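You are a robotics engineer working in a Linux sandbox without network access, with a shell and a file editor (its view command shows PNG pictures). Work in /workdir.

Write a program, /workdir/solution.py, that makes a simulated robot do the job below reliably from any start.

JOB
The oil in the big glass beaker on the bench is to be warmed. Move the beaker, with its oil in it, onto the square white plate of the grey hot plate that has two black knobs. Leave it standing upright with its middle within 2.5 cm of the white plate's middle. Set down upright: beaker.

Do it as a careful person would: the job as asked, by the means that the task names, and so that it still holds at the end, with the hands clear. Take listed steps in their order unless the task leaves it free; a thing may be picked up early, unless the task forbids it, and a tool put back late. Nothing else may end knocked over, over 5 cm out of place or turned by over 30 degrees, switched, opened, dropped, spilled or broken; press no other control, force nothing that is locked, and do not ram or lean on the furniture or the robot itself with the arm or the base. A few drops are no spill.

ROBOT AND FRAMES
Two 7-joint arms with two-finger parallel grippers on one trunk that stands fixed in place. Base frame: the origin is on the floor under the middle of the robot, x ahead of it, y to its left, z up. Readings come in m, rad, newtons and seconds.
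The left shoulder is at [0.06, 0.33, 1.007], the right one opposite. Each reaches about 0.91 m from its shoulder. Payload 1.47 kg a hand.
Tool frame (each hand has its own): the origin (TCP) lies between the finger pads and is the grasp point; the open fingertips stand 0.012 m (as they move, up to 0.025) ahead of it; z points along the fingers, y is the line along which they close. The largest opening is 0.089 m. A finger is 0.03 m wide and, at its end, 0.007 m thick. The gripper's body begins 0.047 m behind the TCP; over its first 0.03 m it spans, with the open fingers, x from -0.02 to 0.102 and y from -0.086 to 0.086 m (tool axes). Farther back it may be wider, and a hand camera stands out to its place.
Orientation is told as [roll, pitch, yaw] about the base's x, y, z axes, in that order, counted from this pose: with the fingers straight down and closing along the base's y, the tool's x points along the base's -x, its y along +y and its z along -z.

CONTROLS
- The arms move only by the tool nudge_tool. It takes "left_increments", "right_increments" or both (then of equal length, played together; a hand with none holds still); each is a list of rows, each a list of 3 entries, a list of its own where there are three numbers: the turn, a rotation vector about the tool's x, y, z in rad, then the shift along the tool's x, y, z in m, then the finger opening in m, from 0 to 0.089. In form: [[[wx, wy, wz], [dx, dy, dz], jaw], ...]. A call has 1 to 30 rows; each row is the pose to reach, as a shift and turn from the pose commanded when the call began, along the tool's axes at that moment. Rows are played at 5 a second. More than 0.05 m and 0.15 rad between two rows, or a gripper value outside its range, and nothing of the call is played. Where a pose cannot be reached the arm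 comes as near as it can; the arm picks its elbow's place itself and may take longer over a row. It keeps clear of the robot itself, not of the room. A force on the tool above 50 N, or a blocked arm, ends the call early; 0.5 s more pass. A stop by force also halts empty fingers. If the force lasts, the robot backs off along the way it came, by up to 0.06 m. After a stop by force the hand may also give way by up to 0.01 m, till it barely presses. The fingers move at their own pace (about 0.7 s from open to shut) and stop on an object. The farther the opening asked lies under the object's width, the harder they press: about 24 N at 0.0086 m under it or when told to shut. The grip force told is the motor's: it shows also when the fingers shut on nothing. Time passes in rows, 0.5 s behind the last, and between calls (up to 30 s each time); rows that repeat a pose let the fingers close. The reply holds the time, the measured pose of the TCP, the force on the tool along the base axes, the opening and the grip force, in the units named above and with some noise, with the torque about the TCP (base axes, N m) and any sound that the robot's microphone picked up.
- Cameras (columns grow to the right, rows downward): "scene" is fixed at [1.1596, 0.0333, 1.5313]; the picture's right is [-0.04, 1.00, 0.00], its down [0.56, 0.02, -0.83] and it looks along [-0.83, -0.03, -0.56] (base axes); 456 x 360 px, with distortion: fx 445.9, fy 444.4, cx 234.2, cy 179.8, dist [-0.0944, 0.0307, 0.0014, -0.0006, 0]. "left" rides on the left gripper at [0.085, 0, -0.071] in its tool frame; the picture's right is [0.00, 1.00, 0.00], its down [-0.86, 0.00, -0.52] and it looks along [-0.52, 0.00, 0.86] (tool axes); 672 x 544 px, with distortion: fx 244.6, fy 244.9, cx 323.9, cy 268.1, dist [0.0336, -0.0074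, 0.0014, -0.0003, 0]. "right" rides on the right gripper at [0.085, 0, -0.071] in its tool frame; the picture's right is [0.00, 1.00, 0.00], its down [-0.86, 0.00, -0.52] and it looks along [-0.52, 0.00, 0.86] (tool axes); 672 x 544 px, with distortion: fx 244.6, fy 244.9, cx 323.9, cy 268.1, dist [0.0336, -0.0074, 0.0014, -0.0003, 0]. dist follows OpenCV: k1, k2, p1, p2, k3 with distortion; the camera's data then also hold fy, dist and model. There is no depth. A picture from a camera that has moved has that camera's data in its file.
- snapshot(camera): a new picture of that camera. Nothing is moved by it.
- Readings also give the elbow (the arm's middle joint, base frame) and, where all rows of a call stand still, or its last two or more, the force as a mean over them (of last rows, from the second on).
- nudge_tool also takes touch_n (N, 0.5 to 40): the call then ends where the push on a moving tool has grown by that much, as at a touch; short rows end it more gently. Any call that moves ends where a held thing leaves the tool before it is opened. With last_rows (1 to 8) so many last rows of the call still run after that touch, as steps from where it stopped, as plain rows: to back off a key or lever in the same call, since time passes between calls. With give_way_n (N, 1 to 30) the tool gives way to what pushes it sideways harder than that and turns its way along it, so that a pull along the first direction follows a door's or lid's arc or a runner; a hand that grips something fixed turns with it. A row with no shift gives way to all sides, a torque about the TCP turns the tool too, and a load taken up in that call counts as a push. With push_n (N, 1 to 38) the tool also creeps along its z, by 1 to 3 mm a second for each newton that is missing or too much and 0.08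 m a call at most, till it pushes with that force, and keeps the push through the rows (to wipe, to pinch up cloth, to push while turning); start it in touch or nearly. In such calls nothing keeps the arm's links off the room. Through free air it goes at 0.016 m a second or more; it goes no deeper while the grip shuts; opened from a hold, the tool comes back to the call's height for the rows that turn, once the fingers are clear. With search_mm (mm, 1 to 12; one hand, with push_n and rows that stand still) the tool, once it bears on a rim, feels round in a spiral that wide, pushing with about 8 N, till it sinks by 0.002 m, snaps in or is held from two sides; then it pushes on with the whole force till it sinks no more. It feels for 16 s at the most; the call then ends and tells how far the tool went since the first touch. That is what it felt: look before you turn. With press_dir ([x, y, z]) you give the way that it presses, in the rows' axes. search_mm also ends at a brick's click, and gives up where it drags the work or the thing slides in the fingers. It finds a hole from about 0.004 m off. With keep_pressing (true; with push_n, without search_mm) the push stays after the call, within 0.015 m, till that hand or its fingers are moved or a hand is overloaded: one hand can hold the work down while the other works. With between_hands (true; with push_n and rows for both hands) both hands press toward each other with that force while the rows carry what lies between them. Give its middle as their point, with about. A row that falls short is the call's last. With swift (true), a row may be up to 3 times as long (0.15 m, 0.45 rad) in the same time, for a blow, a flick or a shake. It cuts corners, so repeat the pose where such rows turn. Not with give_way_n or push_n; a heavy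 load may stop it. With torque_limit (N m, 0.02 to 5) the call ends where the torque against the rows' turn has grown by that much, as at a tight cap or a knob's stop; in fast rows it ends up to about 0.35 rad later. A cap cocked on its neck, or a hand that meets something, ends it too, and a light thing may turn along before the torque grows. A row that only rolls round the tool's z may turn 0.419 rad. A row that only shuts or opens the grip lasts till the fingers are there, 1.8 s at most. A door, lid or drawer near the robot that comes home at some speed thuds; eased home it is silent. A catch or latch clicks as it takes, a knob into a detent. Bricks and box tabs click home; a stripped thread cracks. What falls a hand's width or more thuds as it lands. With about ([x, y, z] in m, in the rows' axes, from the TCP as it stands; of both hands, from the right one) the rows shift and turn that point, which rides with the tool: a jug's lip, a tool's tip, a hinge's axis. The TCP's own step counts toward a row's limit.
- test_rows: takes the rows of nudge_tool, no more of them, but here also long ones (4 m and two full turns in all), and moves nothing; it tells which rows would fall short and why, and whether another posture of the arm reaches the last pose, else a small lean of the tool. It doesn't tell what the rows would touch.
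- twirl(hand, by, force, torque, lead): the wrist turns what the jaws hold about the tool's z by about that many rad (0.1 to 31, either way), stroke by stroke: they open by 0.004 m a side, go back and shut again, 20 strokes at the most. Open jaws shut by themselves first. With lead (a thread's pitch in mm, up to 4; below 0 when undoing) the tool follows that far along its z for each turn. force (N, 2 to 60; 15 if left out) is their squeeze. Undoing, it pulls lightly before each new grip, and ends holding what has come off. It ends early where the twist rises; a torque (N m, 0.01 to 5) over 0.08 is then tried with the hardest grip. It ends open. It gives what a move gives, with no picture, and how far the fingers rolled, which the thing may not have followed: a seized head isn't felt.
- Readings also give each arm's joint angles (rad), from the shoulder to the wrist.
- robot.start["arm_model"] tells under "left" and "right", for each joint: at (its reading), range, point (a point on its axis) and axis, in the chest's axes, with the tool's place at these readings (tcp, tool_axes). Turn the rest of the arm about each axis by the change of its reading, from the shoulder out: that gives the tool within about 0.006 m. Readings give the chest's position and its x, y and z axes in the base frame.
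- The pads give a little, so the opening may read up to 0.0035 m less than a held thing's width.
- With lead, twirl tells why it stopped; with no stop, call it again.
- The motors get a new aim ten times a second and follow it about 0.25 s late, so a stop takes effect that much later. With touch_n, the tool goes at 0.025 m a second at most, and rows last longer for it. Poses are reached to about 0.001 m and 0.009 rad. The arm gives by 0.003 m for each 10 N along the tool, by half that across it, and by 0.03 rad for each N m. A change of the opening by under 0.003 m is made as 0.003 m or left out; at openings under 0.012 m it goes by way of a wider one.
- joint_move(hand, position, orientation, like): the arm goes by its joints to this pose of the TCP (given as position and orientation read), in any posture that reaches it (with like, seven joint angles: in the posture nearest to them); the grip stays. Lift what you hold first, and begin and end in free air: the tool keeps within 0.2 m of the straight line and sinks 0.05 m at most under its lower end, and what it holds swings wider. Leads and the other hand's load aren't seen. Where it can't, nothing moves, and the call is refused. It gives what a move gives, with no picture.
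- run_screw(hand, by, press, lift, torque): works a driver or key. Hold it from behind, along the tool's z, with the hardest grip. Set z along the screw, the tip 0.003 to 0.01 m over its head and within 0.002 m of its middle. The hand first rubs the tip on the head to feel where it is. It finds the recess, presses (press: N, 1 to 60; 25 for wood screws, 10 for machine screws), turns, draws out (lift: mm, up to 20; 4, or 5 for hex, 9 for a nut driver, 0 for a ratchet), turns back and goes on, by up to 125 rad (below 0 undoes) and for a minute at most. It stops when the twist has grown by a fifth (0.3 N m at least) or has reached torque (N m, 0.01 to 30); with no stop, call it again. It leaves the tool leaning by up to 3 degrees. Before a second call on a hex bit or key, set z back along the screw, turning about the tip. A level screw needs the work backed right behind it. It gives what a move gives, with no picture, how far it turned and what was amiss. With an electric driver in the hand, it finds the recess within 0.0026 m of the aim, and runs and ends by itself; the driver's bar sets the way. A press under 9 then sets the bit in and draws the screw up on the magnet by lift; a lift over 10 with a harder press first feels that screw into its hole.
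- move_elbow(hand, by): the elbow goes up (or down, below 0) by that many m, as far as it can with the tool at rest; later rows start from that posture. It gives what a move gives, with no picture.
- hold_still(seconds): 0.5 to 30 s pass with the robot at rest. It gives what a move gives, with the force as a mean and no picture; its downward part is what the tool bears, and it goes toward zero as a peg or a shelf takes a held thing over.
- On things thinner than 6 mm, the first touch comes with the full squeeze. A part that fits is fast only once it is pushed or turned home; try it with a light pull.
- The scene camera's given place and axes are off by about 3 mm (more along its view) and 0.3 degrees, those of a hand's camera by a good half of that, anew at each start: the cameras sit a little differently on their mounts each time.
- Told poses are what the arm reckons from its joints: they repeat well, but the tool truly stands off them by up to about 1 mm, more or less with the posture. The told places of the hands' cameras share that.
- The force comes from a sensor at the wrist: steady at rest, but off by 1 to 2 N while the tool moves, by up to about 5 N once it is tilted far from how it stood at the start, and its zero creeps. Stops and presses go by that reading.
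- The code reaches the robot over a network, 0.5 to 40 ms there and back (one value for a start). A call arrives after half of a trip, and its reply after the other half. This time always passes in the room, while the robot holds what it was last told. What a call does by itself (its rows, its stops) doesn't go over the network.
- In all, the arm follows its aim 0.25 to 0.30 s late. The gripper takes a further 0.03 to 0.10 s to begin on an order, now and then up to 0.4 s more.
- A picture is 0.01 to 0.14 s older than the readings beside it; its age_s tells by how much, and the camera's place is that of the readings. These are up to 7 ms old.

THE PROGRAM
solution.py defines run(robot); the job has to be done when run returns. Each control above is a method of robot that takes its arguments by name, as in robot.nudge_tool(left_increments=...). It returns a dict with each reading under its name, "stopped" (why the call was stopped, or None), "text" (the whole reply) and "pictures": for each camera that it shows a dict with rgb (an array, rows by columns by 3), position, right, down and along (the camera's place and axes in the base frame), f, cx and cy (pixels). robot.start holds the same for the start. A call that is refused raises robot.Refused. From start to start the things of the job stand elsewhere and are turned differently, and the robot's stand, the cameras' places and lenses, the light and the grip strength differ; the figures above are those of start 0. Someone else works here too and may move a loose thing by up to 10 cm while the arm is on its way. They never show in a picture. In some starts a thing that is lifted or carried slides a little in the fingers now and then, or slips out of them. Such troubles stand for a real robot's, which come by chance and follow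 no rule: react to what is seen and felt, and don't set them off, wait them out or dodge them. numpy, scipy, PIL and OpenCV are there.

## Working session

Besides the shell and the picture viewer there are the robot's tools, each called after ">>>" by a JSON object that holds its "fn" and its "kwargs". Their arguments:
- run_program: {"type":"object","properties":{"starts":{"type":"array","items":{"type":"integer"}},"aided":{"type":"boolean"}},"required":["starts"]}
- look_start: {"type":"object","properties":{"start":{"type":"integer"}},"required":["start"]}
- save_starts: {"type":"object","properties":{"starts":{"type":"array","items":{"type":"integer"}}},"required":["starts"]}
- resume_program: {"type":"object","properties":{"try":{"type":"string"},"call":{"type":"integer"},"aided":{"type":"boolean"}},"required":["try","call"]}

Start 0 reads:
clock: 0.0
left_position: [0.3589, 0.1566, 1.2202]
left_orientation: [0.0, 0.0, 0.0]
left_ft_force: [0.0, 0.0, 0.0]
left_wrist_torque: [0.0, 0.0, 0.0]
left_finger_gap: 0.0888
left_grip_force: 0.0
left_joint angles: [1.211, -0.372, -0.476, 1.613, -0.175, 1.857, -2.428]
left_elbow: [0.0609, 0.3972, 1.2971]
right_position: [0.363, -0.1468, 1.2203]
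right_orientation: [0.0, 0.0, 0.0]
right_ft_force: [0.0, 0.0, 0.0]
right_wrist_torque: [0.0, 0.0, 0.0]
right_finger_gap: 0.0888
right_grip_force: 0.1
right_joint angles: [1.138, -0.326, -0.429, 1.59, -0.14, 1.847, -2.452]
right_elbow: [0.0588, -0.383, 1.3]
chest position: [-0.0001, 0.0, 1.0071]
chest axes: [[1.0, -0.0002, 0.0], [0.0002, 1.0, 0.0], [0.0, 0.0, 1.0]]
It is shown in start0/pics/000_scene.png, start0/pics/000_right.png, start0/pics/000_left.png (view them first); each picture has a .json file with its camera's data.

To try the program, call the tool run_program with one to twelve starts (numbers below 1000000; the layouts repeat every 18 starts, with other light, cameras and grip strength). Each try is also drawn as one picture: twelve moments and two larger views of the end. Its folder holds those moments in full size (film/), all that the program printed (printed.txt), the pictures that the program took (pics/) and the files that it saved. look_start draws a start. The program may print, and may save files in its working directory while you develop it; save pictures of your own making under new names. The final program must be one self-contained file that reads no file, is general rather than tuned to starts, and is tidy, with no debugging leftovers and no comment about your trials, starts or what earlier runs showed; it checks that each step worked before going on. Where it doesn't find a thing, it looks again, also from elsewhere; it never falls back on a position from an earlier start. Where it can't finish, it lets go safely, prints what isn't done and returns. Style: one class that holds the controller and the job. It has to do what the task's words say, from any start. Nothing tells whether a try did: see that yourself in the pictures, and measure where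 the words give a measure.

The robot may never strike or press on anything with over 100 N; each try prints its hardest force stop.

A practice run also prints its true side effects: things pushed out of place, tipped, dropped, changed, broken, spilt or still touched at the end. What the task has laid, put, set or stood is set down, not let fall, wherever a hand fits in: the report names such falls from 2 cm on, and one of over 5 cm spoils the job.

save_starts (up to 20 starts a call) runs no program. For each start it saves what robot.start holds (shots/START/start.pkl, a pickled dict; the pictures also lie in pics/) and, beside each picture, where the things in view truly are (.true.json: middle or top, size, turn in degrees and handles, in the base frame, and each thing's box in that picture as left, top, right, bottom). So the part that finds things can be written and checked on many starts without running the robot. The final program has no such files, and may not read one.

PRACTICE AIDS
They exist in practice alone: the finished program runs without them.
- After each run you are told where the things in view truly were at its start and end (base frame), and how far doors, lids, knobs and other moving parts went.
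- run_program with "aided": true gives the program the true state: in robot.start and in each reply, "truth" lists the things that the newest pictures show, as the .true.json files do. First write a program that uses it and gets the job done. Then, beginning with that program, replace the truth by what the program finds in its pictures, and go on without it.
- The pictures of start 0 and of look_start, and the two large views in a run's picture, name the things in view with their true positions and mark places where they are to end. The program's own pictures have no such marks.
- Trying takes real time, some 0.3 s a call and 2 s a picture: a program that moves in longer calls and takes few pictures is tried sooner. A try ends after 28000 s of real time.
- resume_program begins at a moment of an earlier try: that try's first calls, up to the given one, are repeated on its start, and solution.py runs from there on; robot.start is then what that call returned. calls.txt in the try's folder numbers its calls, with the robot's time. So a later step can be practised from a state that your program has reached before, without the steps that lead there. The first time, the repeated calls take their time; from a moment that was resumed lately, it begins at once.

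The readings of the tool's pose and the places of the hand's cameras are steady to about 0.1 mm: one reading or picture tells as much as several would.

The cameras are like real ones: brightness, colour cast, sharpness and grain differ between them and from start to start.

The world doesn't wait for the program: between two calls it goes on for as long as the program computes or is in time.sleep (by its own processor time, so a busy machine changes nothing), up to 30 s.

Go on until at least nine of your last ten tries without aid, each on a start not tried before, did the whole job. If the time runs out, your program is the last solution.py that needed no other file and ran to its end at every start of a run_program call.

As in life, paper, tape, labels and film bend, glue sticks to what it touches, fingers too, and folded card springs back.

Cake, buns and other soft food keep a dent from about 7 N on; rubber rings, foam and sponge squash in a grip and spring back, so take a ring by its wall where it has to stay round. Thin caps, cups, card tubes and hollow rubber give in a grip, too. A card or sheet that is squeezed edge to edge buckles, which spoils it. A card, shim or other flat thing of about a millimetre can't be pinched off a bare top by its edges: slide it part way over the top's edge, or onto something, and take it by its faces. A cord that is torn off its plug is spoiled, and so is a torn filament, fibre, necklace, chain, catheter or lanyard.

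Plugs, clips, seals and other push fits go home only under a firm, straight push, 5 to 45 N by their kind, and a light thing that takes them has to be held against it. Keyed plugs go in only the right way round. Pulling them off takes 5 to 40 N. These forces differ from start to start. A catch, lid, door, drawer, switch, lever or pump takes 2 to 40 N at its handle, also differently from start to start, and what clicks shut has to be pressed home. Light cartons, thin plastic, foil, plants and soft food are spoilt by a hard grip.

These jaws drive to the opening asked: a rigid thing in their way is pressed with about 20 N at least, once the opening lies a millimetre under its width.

```bash
cd /workdir && ls -laR . | head -50 && cat start0/pics/*.json
```

```text
.:
total 16
drwxr-xr-x  4 agent agent 4096 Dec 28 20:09 .
drwxr-xr-x 22 root  root  4096 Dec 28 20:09 ..
drwxr-xr-x  2 agent agent 4096 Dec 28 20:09 pics
drwxr-xr-x  3 agent agent 4096 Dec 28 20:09 start0

./pics:
total 8
drwxr-xr-x 2 agent agent 4096 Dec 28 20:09 .
drwxr-xr-x 4 agent agent 4096 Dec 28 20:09 ..

./start0:
total 12
drwxr-xr-x 3 agent agent 4096 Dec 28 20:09 .
drwxr-xr-x 4 agent agent 4096 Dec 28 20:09 ..
drwxr-xr-x 2 agent agent 4096 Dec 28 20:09 pics

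./start0/pics:
total 1196
drwxr-xr-x 2 agent agent   4096 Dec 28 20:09 .
drwxr-xr-x 3 agent agent   4096 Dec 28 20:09 ..
-rw-r--r-- 1 agent agent    276 Jan  1  1970 000_left.json
-rw-r--r-- 1 agent agent 486343 Jan  1  1970 000_left.png
-rw-r--r-- 1 agent agent    274 Jan  1  1970 000_right.json
-rw-r--r-- 1 agent agent 507901 Jan  1  1970 000_right.png
-rw-r--r-- 1 agent agent    277 Jan  1  1970 000_scene.json
-rw-r--r-- 1 agent agent 206272 Jan  1  1970 000_scene.png
{"position": [0.2746, 0.1567, 1.2914], "right": [-0.0002, 1.0, -0.0008], "down": [0.8553, 0.0006, 0.5182], "along": [0.5182, -0.0005, -0.8553], "f": 244.6, "cx": 323.9, "cy": 268.1, "fy": 244.9, "dist": [0.0336, -0.0074, 0.0014, -0.0003, 0], "model": "radial", "age_s": 0.053}{"position": [0.2788, -0.146, 1.2904], "right": [-0.0006, 1.0, -0.0018], "down": [0.8554, 0.0014, 0.518], "along": [0.518, -0.0012, -0.8554], "f": 244.6, "cx": 323.9, "cy": 268.1, "fy": 244.9, "dist": [0.0336, -0.0074, 0.0014, -0.0003, 0], "model": "radial", "age_s": 0.048}{"position": [1.1596, 0.0333, 1.5313], "right": [-0.0419, 0.9991, 0.0], "down": [0.5611, 0.0236, -0.8274], "along": [-0.8267, -0.0347, -0.5616], "f": 445.9, "cx": 234.2, "cy": 179.8, "fy": 444.4, "dist": [-0.0944, 0.0307, 0.0014, -0.0006, 0], "model": "radial", "age_s": 0.054}
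```

View /workdir/start0/pics/000_scene.png

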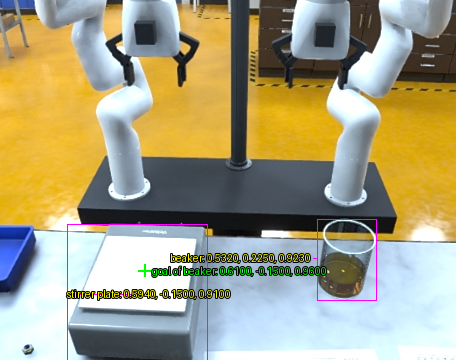

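View /workdir/start0/pics/000_right.png

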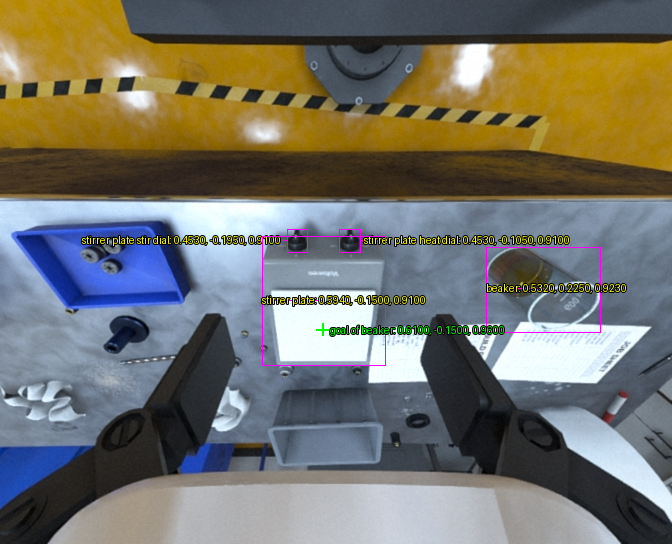

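View /workdir/start0/pics/000_left.png

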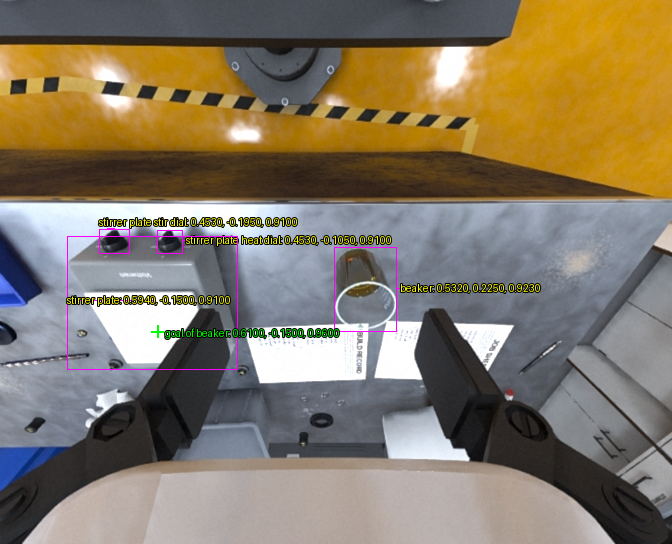

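>>> {"fn": "save_starts", "kwargs": {"starts": [0,1,2,3,4,5,6,7,8,9,10,11,12,13,14,15,16,17]}}

```text
shots/0: start.pkl, pics/000_scene.true.json, pics/000_right.true.json, pics/000_left.true.json
shots/1: start.pkl, pics/000_scene.true.json, pics/000_right.true.json, pics/000_left.true.json
shots/2: start.pkl, pics/000_scene.true.json, pics/000_right.true.json, pics/000_left.true.json
shots/3: start.pkl, pics/000_scene.true.json, pics/000_right.true.json, pics/000_left.true.json
shots/4: start.pkl, pics/000_scene.true.json, pics/000_right.true.json, pics/000_left.true.json
shots/5: start.pkl, pics/000_scene.true.json, pics/000_right.true.json, pics/000_left.true.json
shots/6: start.pkl, pics/000_scene.true.json, pics/000_right.true.json, pics/000_left.true.json
shots/7: start.pkl, pics/000_scene.true.json, pics/000_right.true.json, pics/000_left.true.json
shots/8: start.pkl, pics/000_scene.true.json, pics/000_right.true.json, pics/000_left.true.json
shots/9: start.pkl, pics/000_scene.true.json, pics/000_right.true.json, pics/000_left.true.json
shots/10: start.pkl, pics/000_scene.true.json, pics/000_right.true.json, pics/000_left.true.json
shots/11: start.pkl, pics/000_scene.true.json, pics/000_right.true.json, pics/000_left.true.json
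shots/12: start.pkl, pics/000_scene.true.json, pics/000_right.true.json, pics/000_left.true.json
shots/13: start.pkl, pics/000_scene.true.json, pics/000_right.true.json, pics/000_left.true.json
shots/14: start.pkl, pics/000_scene.true.json, pics/000_right.true.json, pics/000_left.true.json
shots/15: start.pkl, pics/000_scene.true.json, pics/000_right.true.json, pics/000_left.true.json
shots/16: start.pkl, pics/000_scene.true.json, pics/000_right.true.json, pics/000_left.true.json
shots/17: start.pkl, pics/000_scene.true.json, pics/000_right.true.json, pics/000_left.true.json
```

```bash
cd /workdir && ls shots/0 shots/0/pics && cat shots/0/pics/*.true.json && python3 -c "
import pickle
d=pickle.load(open('shots/0/start.pkl','rb'))
for k,v in d.items():
    if k=='pictures':
        for c,p in v.items(): print(c,{a:(b if a!='rgb' else b.shape) for a,b in p.items()})
    else: print(k,repr(v))
"; nproc; free -g; python3 --version; pip list 2>/dev/null | head -50
```

```text
shots/0:
pics
start.pkl

shots/0/pics:
000_left.json
000_left.png
000_left.true.json
000_right.json
000_right.png
000_right.true.json
000_scene.json
000_scene.png
000_scene.true.json
{"time_s": 0.0, "things": [{"name": "beaker", "centre": [0.532, 0.225, 0.923], "size": [0.096, 0.092, 0.125], "yaw": 175.0, "tilt": 0, "foot_top_z": [0.86, 0.985], "box": [334, 247, 396, 331]}, {"name": "plate", "top": [0.61, -0.15, 0.96], "size": [0.132, 0.132], "yaw": -90.0}, {"name": "stirrer plate heat dial", "centre": [0.453, -0.105, 0.91], "handles": [[0.455, -0.105, 0.909]], "moves": "turns", "axis": [-0.99, 0.0, 0.15], "pivot": [0.464, -0.105, 0.908], "now": 270.0, "shut_open": [270.0, 0.0], "box": [157, 230, 182, 253]}, {"name": "stirrer plate stir dial", "centre": [0.453, -0.195, 0.91], "handles": [[0.455, -0.195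, 0.909]], "moves": "turns", "axis": [0.99, 0.0, -0.15], "pivot": [0.464, -0.195, 0.908], "now": 0.0, "shut_open": [0.0, 180.0], "box": [99, 229, 129, 253]}, {"name": "stirrer plate", "centre": [0.594, -0.15, 0.91], "size": [0.2, 0.271, 0.1], "yaw": -90.0, "tilt": 0, "foot_top_z": [0.86, 0.96], "box": [67, 236, 237, 369]}]}{"time_s": 0.0, "things": [{"name": "beaker", "centre": [0.532, 0.225, 0.923], "size": [0.096, 0.092, 0.125], "yaw": 175.0, "tilt": 0, "foot_top_z": [0.86, 0.985], "box": [486, 247, 600, 332]}, {"name": "plate", "top": [0.61, -0.15, 0.96], "size": [0.132, 0.132], "yaw": -90.0}, {"name": "stirrer plate heat dial", "centre": [0.453, -0.105, 0.91], "handles": [[0.455, -0.105, 0.909]], "moves": "turns", "axis": [-0.99, 0.0, 0.15], "pivot": [0.464, -0.105, 0.908], "now": 270.0, "shut_open": [270.0, 0.0], "box": [339, 229, 360, 252]}, {"name": "stirrer plate stir dial", "centre": [0.453, -0.195, 0.91], "handles": [[0.455, -0.195, 0.909]], "moves": "turns", "axis": [0.99, 0.0, -0.15], "pivot": [0.464, -0.195, 0.908], "now": 0.0, "shut_open": [0.0, 180.0], "box": [287, 229, 307, 252]}, {"name": "stirrer plate", "centre": [0.594, -0.15, 0.91], "size": [0.2, 0.271, 0.1], "yaw": -90.0, "tilt": 0, "foot_top_z": [0.86, 0.96], "box": [262, 236, 385, 365]}]}{"time_s": 0.0, "things": [{"name": "beaker", "centre": [0.532, 0.225, 0.923], "size": [0.096, 0.092, 0.125], "yaw": 175.0, "tilt": 0, "foot_top_z": [0.86, 0.985], "box": [317, 219, 376, 300]}, {"name": "plate", "top": [0.61, -0.15, 0.96], "size": [0.132, 0.132], "yaw": -90.0}, {"name": "stirrer plate heat dial", "centre": [0.453, -0.105, 0.91], "handles": [[0.455, -0.105, 0.909]], "moves": "turns", "axis": [-0.99, 0.0, 0.15], "pivot": [0.464, -0.105, 0.908], "now": 270.0, "shut_open": [270.0, 0.0]}, {"name": "stirrer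 plate stir dial", "centre": [0.453, -0.195, 0.91], "handles": [[0.455, -0.195, 0.909]], "moves": "turns", "axis": [0.99, 0.0, -0.15], "pivot": [0.464, -0.195, 0.908], "now": 0.0, "shut_open": [0.0, 180.0]}, {"name": "stirrer plate", "centre": [0.594, -0.15, 0.91], "size": [0.2, 0.271, 0.1], "yaw": -90.0, "tilt": 0, "foot_top_z": [0.86, 0.96], "box": [67, 224, 207, 361]}]}stopped None
text 'clock: 0.0\nleft_position: [0.3589, 0.1566, 1.2202]\nleft_orientation: [0.0, 0.0, 0.0]\nleft_ft_force: [0.0, 0.0, 0.0]\nleft_wrist_torque: [0.0, 0.0, 0.0]\nleft_finger_gap: 0.0888\nleft_grip_force: 0.0\nleft_joint angles: [1.211, -0.372, -0.476, 1.613, -0.175, 1.857, -2.428]\nleft_elbow: [0.0609, 0.3972, 1.2971]\nright_position: [0.363, -0.1468, 1.2203]\nright_orientation: [0.0, 0.0, 0.0]\nright_ft_force: [0.0, 0.0, 0.0]\nright_wrist_torque: [0.0, 0.0, 0.0]\nright_finger_gap: 0.0888\nright_grip_force: 0.1\nright_joint angles: [1.138, -0.326, -0.429, 1.59, -0.14, 1.847, -2.452]\nright_elbow: [0.0588, -0.383, 1.3]\nchest position: [-0.0001, 0.0, 1.0071]\nchest axes: [[1.0, -0.0002, 0.0], [0.0002, 1.0, 0.0], [0.0, 0.0, 1.0]]'
clock 0.0
left_position [0.3589, 0.1566, 1.2202]
left_orientation [0.0, 0.0, 0.0]
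left_ft_force [0.0, 0.0, 0.0]
left_wrist_torque [0.0, 0.0, 0.0]
left_finger_gap 0.0888
left_grip_force 0.0
left_joint angles [1.211, -0.372, -0.476, 1.613, -0.175, 1.857, -2.428]
left_elbow [0.0609, 0.3972, 1.2971]
right_position [0.363, -0.1468, 1.2203]
right_orientation [0.0, 0.0, 0.0]
right_ft_force [0.0, 0.0, 0.0]
right_wrist_torque [0.0, 0.0, 0.0]
right_finger_gap 0.0888
right_grip_force 0.1
right_joint angles [1.138, -0.326, -0.429, 1.59, -0.14, 1.847, -2.452]
right_elbow [0.0588, -0.383, 1.3]
chest position [-0.0001, 0.0, 1.0071]
chest axes [[1.0, -0.0002, 0.0], [0.0002, 1.0, 0.0], [0.0, 0.0, 1.0]]
scene {'position': array([1.1596, 0.0333, 1.5313]), 'right': array([-0.0419,  0.9991,  0.    ]), 'down': array([ 0.5611,  0.0236, -0.8274]), 'along': array([-0.8267, -0.0347, -0.5616]), 'f': 445.9, 'cx': 234.2, 'cy': 179.8, 'fy': 444.4, 'dist': array([-0.0944,  0.0307,  0.0014, -0.0006,  0.    ]), 'model': 'radial', 'age_s': 0.054, 'rgb': (360, 456, 3)}
right {'position': array([ 0.2788, -0.146 ,  1.2904]), 'right': array([-6.0e-04,  1.0e+00, -1.8e-03]), 'down': array([0.8554, 0.0014, 0.518 ]), 'along': array([ 0.518 , -0.0012, -0.8554]), 'f': 244.6, 'cx': 323.9, 'cy': 268.1, 'fy': 244.9, 'dist': array([ 0.0336, -0.0074,  0.0014, -0.0003,  0.    ]), 'model': 'radial', 'age_s': 0.048, 'rgb': (544, 672, 3)}
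left {'position': array([0.2746, 0.1567, 1.2914]), 'right': array([-2.e-04,  1.e+00, -8.e-04]), 'down': array([8.553e-01, 6.000e-04, 5.182e-01]), 'along': array([ 5.182e-01, -5.000e-04, -8.553e-01]), 'f': 244.6, 'cx': 323.9, 'cy': 268.1, 'fy': 244.9, 'dist': array([ 0.0336, -0.0074,  0.0014, -0.0003,  0.    ]), 'model': 'radial', 'age_s': 0.053, 'rgb': (544, 672, 3)}
arm_model {'left': {'at': [1.21143, -0.37106, -0.4763, 1.61303, -0.17436, 1.85738, -2.42845], 'range': [[-3.05433, 3.05433], [-2.02458, 2.05949], [-3.05433, 3.05433], [-0.05236, 3.15905], [-3.05433, 3.05433], [-1.65806, 3.10669], [-3.05433, 3.05433]], 'point': [[0.06, 0.33, 0.0], [0.06, 0.33, 0.0], [0.0226, 0.4294, 0.2731], [0.0605, 0.3972, 0.29], [0.3013, 0.2064, 0.46], [0.3013, 0.2064, 0.46], [0.3588, 0.1567, 0.363]], 'axis': [[0.0, 0.0, -1.0], [0.9361, 0.3517, 0.0], [0.1275, -0.3394, -0.932], [0.6817, 0.7125, -0.1662], [-0.7252, 0.6279, -0.2826], [0.6545, 0.756, 0.0002], [-0.0001, -0.0002, 1.0]], 'slides': [False, False, False, False, False, False, False], 'tcp': [0.3588, 0.1567, 0.2132], 'tool_axes': [[-1.0, 0.0005, -0.0001], [0.0005, 1.0, 0.0002], [0.0001, 0.0002, -1.0]]}, 'right': {'at': [1.1383, -0.32568, -0.43005, 1.58999, -0.13945, 1.84726, -2.45149], 'range': [[-3.05433, 3.05433], [-2.02458, 2.05949], [-3.05433, 3.05433], [-0.05236, 3.15905], [-3.05433, 3.05433], [-1.65806, 3.10669], [-3.05433, 3.05433]], 'point': [[0.06, -0.33, 0.0], [0.06, -0.33, 0.0], [0.0207, -0.4151, 0.2776], [0.0595, -0.3832, 0.2929], [0.3044, -0.1951, 0.4601], [0.3044, -0.1951, 0.4601], [0.363, -0.1467, 0.3631]], 'axis': [[0.0, 0.0, 1.0], [-0.9079, 0.4192, 0.0], [-0.1341, -0.2905, 0.9474], [-0.6596, 0.7397, 0.1334], [0.742, 0.6125, 0.2726], [-0.6365, 0.7712, -0.0003], [0.0, -0.0005, -1.0]], 'slides': [False, False, False, False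, False, False, False], 'tcp': [0.363, -0.1468, 0.2133], 'tool_axes': [[-1.0, 0.0, 0.0], [0.0, 1.0, -0.0005], [0.0, -0.0005, -1.0]]}}
2
               total        used        free      shared  buff/cache   available
Mem:               3           0           3           0           0           3
Swap:              0           0           0
Python 3.13.15
```

```bash
cd /workdir && cat > show.py <<'E'
import json,pickle,glob,sys
import numpy as np
for s in range(18):
    T={}
    for c in ('scene','left','right'):
        for t in json.load(open(f'shots/{s}/pics/000_{c}.true.json'))['things']:
            T.setdefault(t['name'],t)
    d=pickle.load(open(f'shots/{s}/start.pkl','rb'))
    print(s, d['left_position'],d['right_position'],d['left_orientation'],d['chest position'], d['pictures']['scene']['position'],d['pictures']['scene']['along'],[ (p['rgb'].shape,p['f']) for p in d['pictures'].values()])
    for n,t in T.items():
        if 'dial' in n: continue
        print('    ',n,{k:v for k,v in t.items() if k not in('name','box')})
E
python3 show.py
python3 - <<'E'
from PIL import Image
for c in ('scene','left','right'):
  for part in range(2):
    ims=[Image.open(f'/workdir/shots/{s}/pics/000_{c}.png') for s in range(part*9,part*9+9)]
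    w=max(i.width for i in ims);h=max(i.height for i in ims)
    M=Image.new('RGB',(w*3,h*3))
    for k,i in enumerate(ims): M.paste(i,(k%3*w,k//3*h))
    M.save(f'/workdir/m_{c}{part}.png')
E
```

```text
0 [0.3589, 0.1566, 1.2202] [0.363, -0.1468, 1.2203] [0.0, 0.0, 0.0] [-0.0001, 0.0, 1.0071] [1.1596 0.0333 1.5313] [-0.8267 -0.0347 -0.5616] [((360, 456, 3), 445.9), ((544, 672, 3), 244.6), ((544, 672, 3), 244.6)]
     beaker {'centre': [0.532, 0.225, 0.923], 'size': [0.096, 0.092, 0.125], 'yaw': 175.0, 'tilt': 0, 'foot_top_z': [0.86, 0.985]}
     plate {'top': [0.61, -0.15, 0.96], 'size': [0.132, 0.132], 'yaw': -90.0}
     stirrer plate {'centre': [0.594, -0.15, 0.91], 'size': [0.2, 0.271, 0.1], 'yaw': -90.0, 'tilt': 0, 'foot_top_z': [0.86, 0.96]}
1 [0.3416, 0.1916, 1.224] [0.3739, -0.1167, 1.2053] [0.0, 0.002, 0.0] [0.0, -0.0001, 1.0071] [ 0.8576 -0.4822  1.6087] [-0.5104  0.5019 -0.6983] [((360, 456, 3), 366.3), ((544, 672, 3), 244.6), ((544, 672, 3), 244.6)]
     beaker {'centre': [0.482, 0.212, 0.923], 'size': [0.096, 0.092, 0.125], 'yaw': 15.0, 'tilt': 0, 'foot_top_z': [0.86, 0.985]}
     plate {'top': [0.56, -0.2, 0.96], 'size': [0.132, 0.132], 'yaw': -90.0}
     stirrer plate {'centre': [0.544, -0.2, 0.91], 'size': [0.2, 0.271, 0.1], 'yaw': -90.0, 'tilt': 0, 'foot_top_z': [0.86, 0.96]}
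2 [0.3, 0.1108, 1.2851] [0.3728, -0.1192, 1.2266] [0.002, 0.002, -0.001] [-0.0, 0.0001, 1.0071] [0.6709 0.5818 1.6295] [-0.2349 -0.6848 -0.6898] [((360, 456, 3), 430.3), ((544, 672, 3), 244.6), ((544, 672, 3), 244.6)]
     beaker {'centre': [0.658, 0.16, 0.923], 'size': [0.096, 0.092, 0.125], 'yaw': 21.0, 'tilt': 0, 'foot_top_z': [0.86, 0.985]}
     plate {'top': [0.66, -0.1, 0.96], 'size': [0.132, 0.132], 'yaw': -90.0}
     stirrer plate {'centre': [0.644, -0.1, 0.91], 'size': [0.2, 0.271, 0.1], 'yaw': -90.0, 'tilt': 0, 'foot_top_z': [0.86, 0.96]}
3 [0.3346, 0.203, 1.1966] [0.373, -0.1194, 1.207] [0.0, 0.0, -0.002] [0.0002, 0.0, 1.0071] [ 0.8459 -0.5042  1.558 ] [-0.4245  0.6217 -0.6582] [((360, 456, 3), 387.0), ((544, 672, 3), 244.6), ((544, 672, 3), 244.6)]
     beaker {'centre': [0.564, 0.305, 0.923], 'size': [0.096, 0.092, 0.125], 'yaw': -16.0, 'tilt': 0, 'foot_top_z': [0.86, 0.985]}
     plate {'top': [0.66, -0.1, 0.96], 'size': [0.132, 0.132], 'yaw': -90.0}
     stirrer plate {'centre': [0.645, -0.1, 0.91], 'size': [0.2, 0.271, 0.1], 'yaw': -90.0, 'tilt': 0, 'foot_top_z': [0.86, 0.96]}
4 [0.3604, 0.1535, 1.1965] [0.3085, -0.086, 1.2419] [0.0, 0.0, 0.0] [-0.0001, 0.0001, 1.007] [1.4002 0.3282 1.701 ] [-0.8097 -0.2697 -0.5212] [((360, 456, 3), 445.9), ((544, 672, 3), 244.6), ((544, 672, 3), 244.6)]
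     beaker {'centre': [0.556, 0.253, 0.923], 'size': [0.096, 0.092, 0.125], 'yaw': -5.0, 'tilt': 0, 'foot_top_z': [0.86, 0.985]}
     plate {'top': [0.56, -0.15, 0.96], 'size': [0.132, 0.132], 'yaw': -90.0}
     stirrer plate {'centre': [0.544, -0.15, 0.91], 'size': [0.2, 0.271, 0.1], 'yaw': -90.0, 'tilt': 0, 'foot_top_z': [0.86, 0.96]}
5 [0.3671, 0.1361, 1.2247] [0.3405, -0.1937, 1.2356] [0.0, 0.0, 0.0] [-0.0004, -0.0001, 1.007] [0.7716 0.3729 1.6626] [-0.4049 -0.5576 -0.7247] [((360, 456, 3), 445.9), ((544, 672, 3), 244.6), ((544, 672, 3), 244.6)]
     beaker {'centre': [0.586, 0.045, 0.923], 'size': [0.096, 0.092, 0.125], 'yaw': 92.0, 'tilt': 0, 'foot_top_z': [0.86, 0.985]}
     plate {'top': [0.61, -0.15, 0.96], 'size': [0.132, 0.132], 'yaw': -90.0}
     stirrer plate {'centre': [0.595, -0.15, 0.91], 'size': [0.2, 0.271, 0.1], 'yaw': -90.0, 'tilt': 0, 'foot_top_z': [0.86, 0.96]}
6 [0.2814, 0.1533, 1.2857] [0.3705, -0.1265, 1.2487] [0.0, 0.0, -0.002] [0.0, -0.0, 1.007] [ 1.0622 -0.2561  1.6009] [-0.6902  0.3312 -0.6433] [((360, 456, 3), 356.9), ((544, 672, 3), 244.6), ((544, 672, 3), 244.6)]
     beaker {'centre': [0.529, 0.287, 0.923], 'size': [0.096, 0.092, 0.125], 'yaw': -147.0, 'tilt': 0, 'foot_top_z': [0.86, 0.985]}
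     plate {'top': [0.61, -0.15, 0.96], 'size': [0.132, 0.132], 'yaw': -90.0}
     stirrer plate {'centre': [0.594, -0.15, 0.91], 'size': [0.2, 0.271, 0.1], 'yaw': -90.0, 'tilt': 0, 'foot_top_z': [0.86, 0.96]}
7 [0.3266, 0.2157, 1.1998] [0.3159, -0.0526, 1.2435] [0.0, 0.0, 0.0] [0.0, 0.0001, 1.007] [ 0.7344 -0.4752  1.694 ] [-0.3536  0.5212 -0.7767] [((360, 456, 3), 355.6), ((544, 672, 3), 244.6), ((544, 672, 3), 244.6)]
     beaker {'centre': [0.458, 0.315, 0.923], 'size': [0.096, 0.092, 0.125], 'yaw': 172.0, 'tilt': 0, 'foot_top_z': [0.86, 0.985]}
     plate {'top': [0.61, -0.15, 0.96], 'size': [0.132, 0.132], 'yaw': -90.0}
     stirrer plate {'centre': [0.594, -0.15, 0.91], 'size': [0.2, 0.271, 0.1], 'yaw': -90.0, 'tilt': 0, 'foot_top_z': [0.86, 0.96]}
8 [0.3475, 0.18, 1.2711] [0.3038, -0.1024, 1.2618] [0.002, 0.0, -0.001] [0.0, 0.0001, 1.0069] [ 0.9302 -0.4233  1.539 ] [-0.6122  0.4962 -0.6157] [((360, 456, 3), 356.9), ((544, 672, 3), 244.6), ((544, 672, 3), 244.6)]
     beaker {'centre': [0.447, 0.181, 0.923], 'size': [0.096, 0.092, 0.125], 'yaw': 40.0, 'tilt': 0, 'foot_top_z': [0.86, 0.985]}
     plate {'top': [0.61, -0.1, 0.96], 'size': [0.132, 0.132], 'yaw': -90.0}
9 [0.3571, 0.161, 1.2329] [0.3508, -0.174, 1.2524] [0.002, 0.004, 0.0] [-0.0, 0.0002, 1.0071] [0.621  0.4414 1.6754] [-0.2378 -0.5984 -0.7651] [((360, 456, 3), 406.2), ((544, 672, 3), 244.6), ((544, 672, 3), 244.6)]
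     beaker {'centre': [0.56, 0.12, 0.923], 'size': [0.096, 0.092, 0.125], 'yaw': -52.0, 'tilt': 0, 'foot_top_z': [0.86, 0.985]}
     plate {'top': [0.56, -0.1, 0.96], 'size': [0.132, 0.132], 'yaw': -90.0}
     stirrer plate {'centre': [0.545, -0.1, 0.91], 'size': [0.2, 0.271, 0.1], 'yaw': -90.0, 'tilt': 0, 'foot_top_z': [0.86, 0.96]}
10 [0.3391, 0.1964, 1.2192] [0.3838, -0.0793, 1.2006] [0.0, 0.0, 0.0] [-0.0001, -0.0001, 1.0069] [ 1.3128 -0.4824  1.689 ] [-0.7139  0.4329 -0.5504] [((360, 456, 3), 445.9), ((544, 672, 3), 244.6), ((544, 672, 3), 244.6)]
     beaker {'centre': [0.542, 0.323, 0.923], 'size': [0.096, 0.092, 0.125], 'yaw': -154.0, 'tilt': 0, 'foot_top_z': [0.86, 0.985]}
     plate {'top': [0.56, -0.15, 0.96], 'size': [0.132, 0.132], 'yaw': -90.0}
     stirrer plate {'centre': [0.544, -0.15, 0.91], 'size': [0.2, 0.271, 0.1], 'yaw': -90.0, 'tilt': 0, 'foot_top_z': [0.86, 0.96]}
11 [0.2902, 0.137, 1.2744] [0.287, -0.1435, 1.2903] [0.0, 0.002, 0.004] [-0.0001, 0.0001, 1.0069] [ 0.8203 -0.4392  1.7077] [-0.4228  0.4643 -0.7782] [((360, 456, 3), 325.1), ((544, 672, 3), 244.6), ((544, 672, 3), 244.6)]
     beaker {'centre': [0.544, 0.22, 0.923], 'size': [0.096, 0.092, 0.125], 'yaw': 160.0, 'tilt': 0, 'foot_top_z': [0.86, 0.985]}
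     plate {'top': [0.61, -0.2, 0.96], 'size': [0.132, 0.132], 'yaw': -90.0}
12 [0.3641, 0.143, 1.2096] [0.3484, -0.1793, 1.1992] [-0.002, 0.0, 0.0] [-0.0001, 0.0, 1.0068] [0.9633 0.0884 1.6999] [-0.6086 -0.1592 -0.7774] [((360, 456, 3), 445.9), ((544, 672, 3), 244.6), ((544, 672, 3), 244.6)]
     beaker {'centre': [0.603, 0.134, 0.923], 'size': [0.096, 0.092, 0.125], 'yaw': -179.0, 'tilt': 0, 'foot_top_z': [0.86, 0.985]}
     plate {'top': [0.61, -0.15, 0.96], 'size': [0.132, 0.132], 'yaw': -90.0}
     stirrer plate {'centre': [0.595, -0.15, 0.91], 'size': [0.2, 0.271, 0.1], 'yaw': -90.0, 'tilt': 0, 'foot_top_z': [0.86, 0.96]}
13 [0.3807, 0.0888, 1.1606] [0.2909, -0.1346, 1.2862] [0.002, 0.002, -0.001] [-0.0, 0.0001, 1.0069] [0.9163 0.7598 1.8   ] [-0.3581 -0.7134 -0.6024] [((360, 456, 3), 445.9), ((544, 672, 3), 244.6), ((544, 672, 3), 244.6)]
     beaker {'centre': [0.578, 0.094, 0.923], 'size': [0.096, 0.092, 0.125], 'yaw': 49.0, 'tilt': 0, 'foot_top_z': [0.86, 0.985]}
     plate {'top': [0.66, -0.2, 0.96], 'size': [0.132, 0.132], 'yaw': -90.0}
14 [0.3387, 0.1957, 1.2493] [0.3054, -0.0969, 1.2606] [0.0, 0.0, -0.002] [0.0001, 0.0001, 1.0069] [ 0.9541 -0.0728  1.7033] [-0.5935  0.1097 -0.7973] [((360, 456, 3), 401.2), ((544, 672, 3), 244.6), ((544, 672, 3), 244.6)]
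     beaker {'centre': [0.47, 0.172, 0.923], 'size': [0.096, 0.092, 0.125], 'yaw': -179.0, 'tilt': 0, 'foot_top_z': [0.86, 0.985]}
     plate {'top': [0.61, -0.1, 0.96], 'size': [0.132, 0.132], 'yaw': -90.0}
15 [0.3037, 0.1011, 1.287] [0.288, -0.1401, 1.2785] [0.0, -0.002, -0.001] [0.0001, 0.0001, 1.0069] [0.5304 0.5083 1.6464] [-0.1191 -0.6957 -0.7084] [((360, 456, 3), 432.7), ((544, 672, 3), 244.6), ((544, 672, 3), 244.6)]
     beaker {'centre': [0.561, 0.094, 0.923], 'size': [0.096, 0.092, 0.125], 'yaw': 20.0, 'tilt': 0, 'foot_top_z': [0.86, 0.985]}
     plate {'top': [0.61, -0.1, 0.96], 'size': [0.132, 0.132], 'yaw': -90.0}
16 [0.3548, 0.166, 1.209] [0.3711, -0.1225, 1.1996] [0.0, 0.0, 0.0] [0.0, 0.0, 1.007] [1.0336 0.2265 1.5641] [-0.7173 -0.3076 -0.6252] [((360, 456, 3), 445.9), ((544, 672, 3), 244.6), ((544, 672, 3), 244.6)]
     beaker {'centre': [0.526, 0.124, 0.923], 'size': [0.096, 0.092, 0.125], 'yaw': 179.0, 'tilt': 0, 'foot_top_z': [0.86, 0.985]}
     plate {'top': [0.61, -0.1, 0.96], 'size': [0.132, 0.132], 'yaw': -90.0}
     stirrer plate {'centre': [0.594, -0.1, 0.91], 'size': [0.2, 0.271, 0.1], 'yaw': -90.0, 'tilt': 0, 'foot_top_z': [0.86, 0.96]}
17 [0.2869, 0.1422, 1.2843] [0.3451, -0.1846, 1.2739] [0.0, 0.0, -0.002] [0.0001, 0.0001, 1.0068] [ 1.0858 -0.2473  1.5786] [-0.7374  0.2297 -0.6352] [((360, 456, 3), 346.7), ((544, 672, 3), 244.6), ((544, 672, 3), 244.6)]
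     beaker {'centre': [0.493, 0.107, 0.923], 'size': [0.096, 0.092, 0.125], 'yaw': -102.0, 'tilt': 0, 'foot_top_z': [0.86, 0.985]}
     plate {'top': [0.66, -0.15, 0.96], 'size': [0.132, 0.132], 'yaw': -90.0}
```

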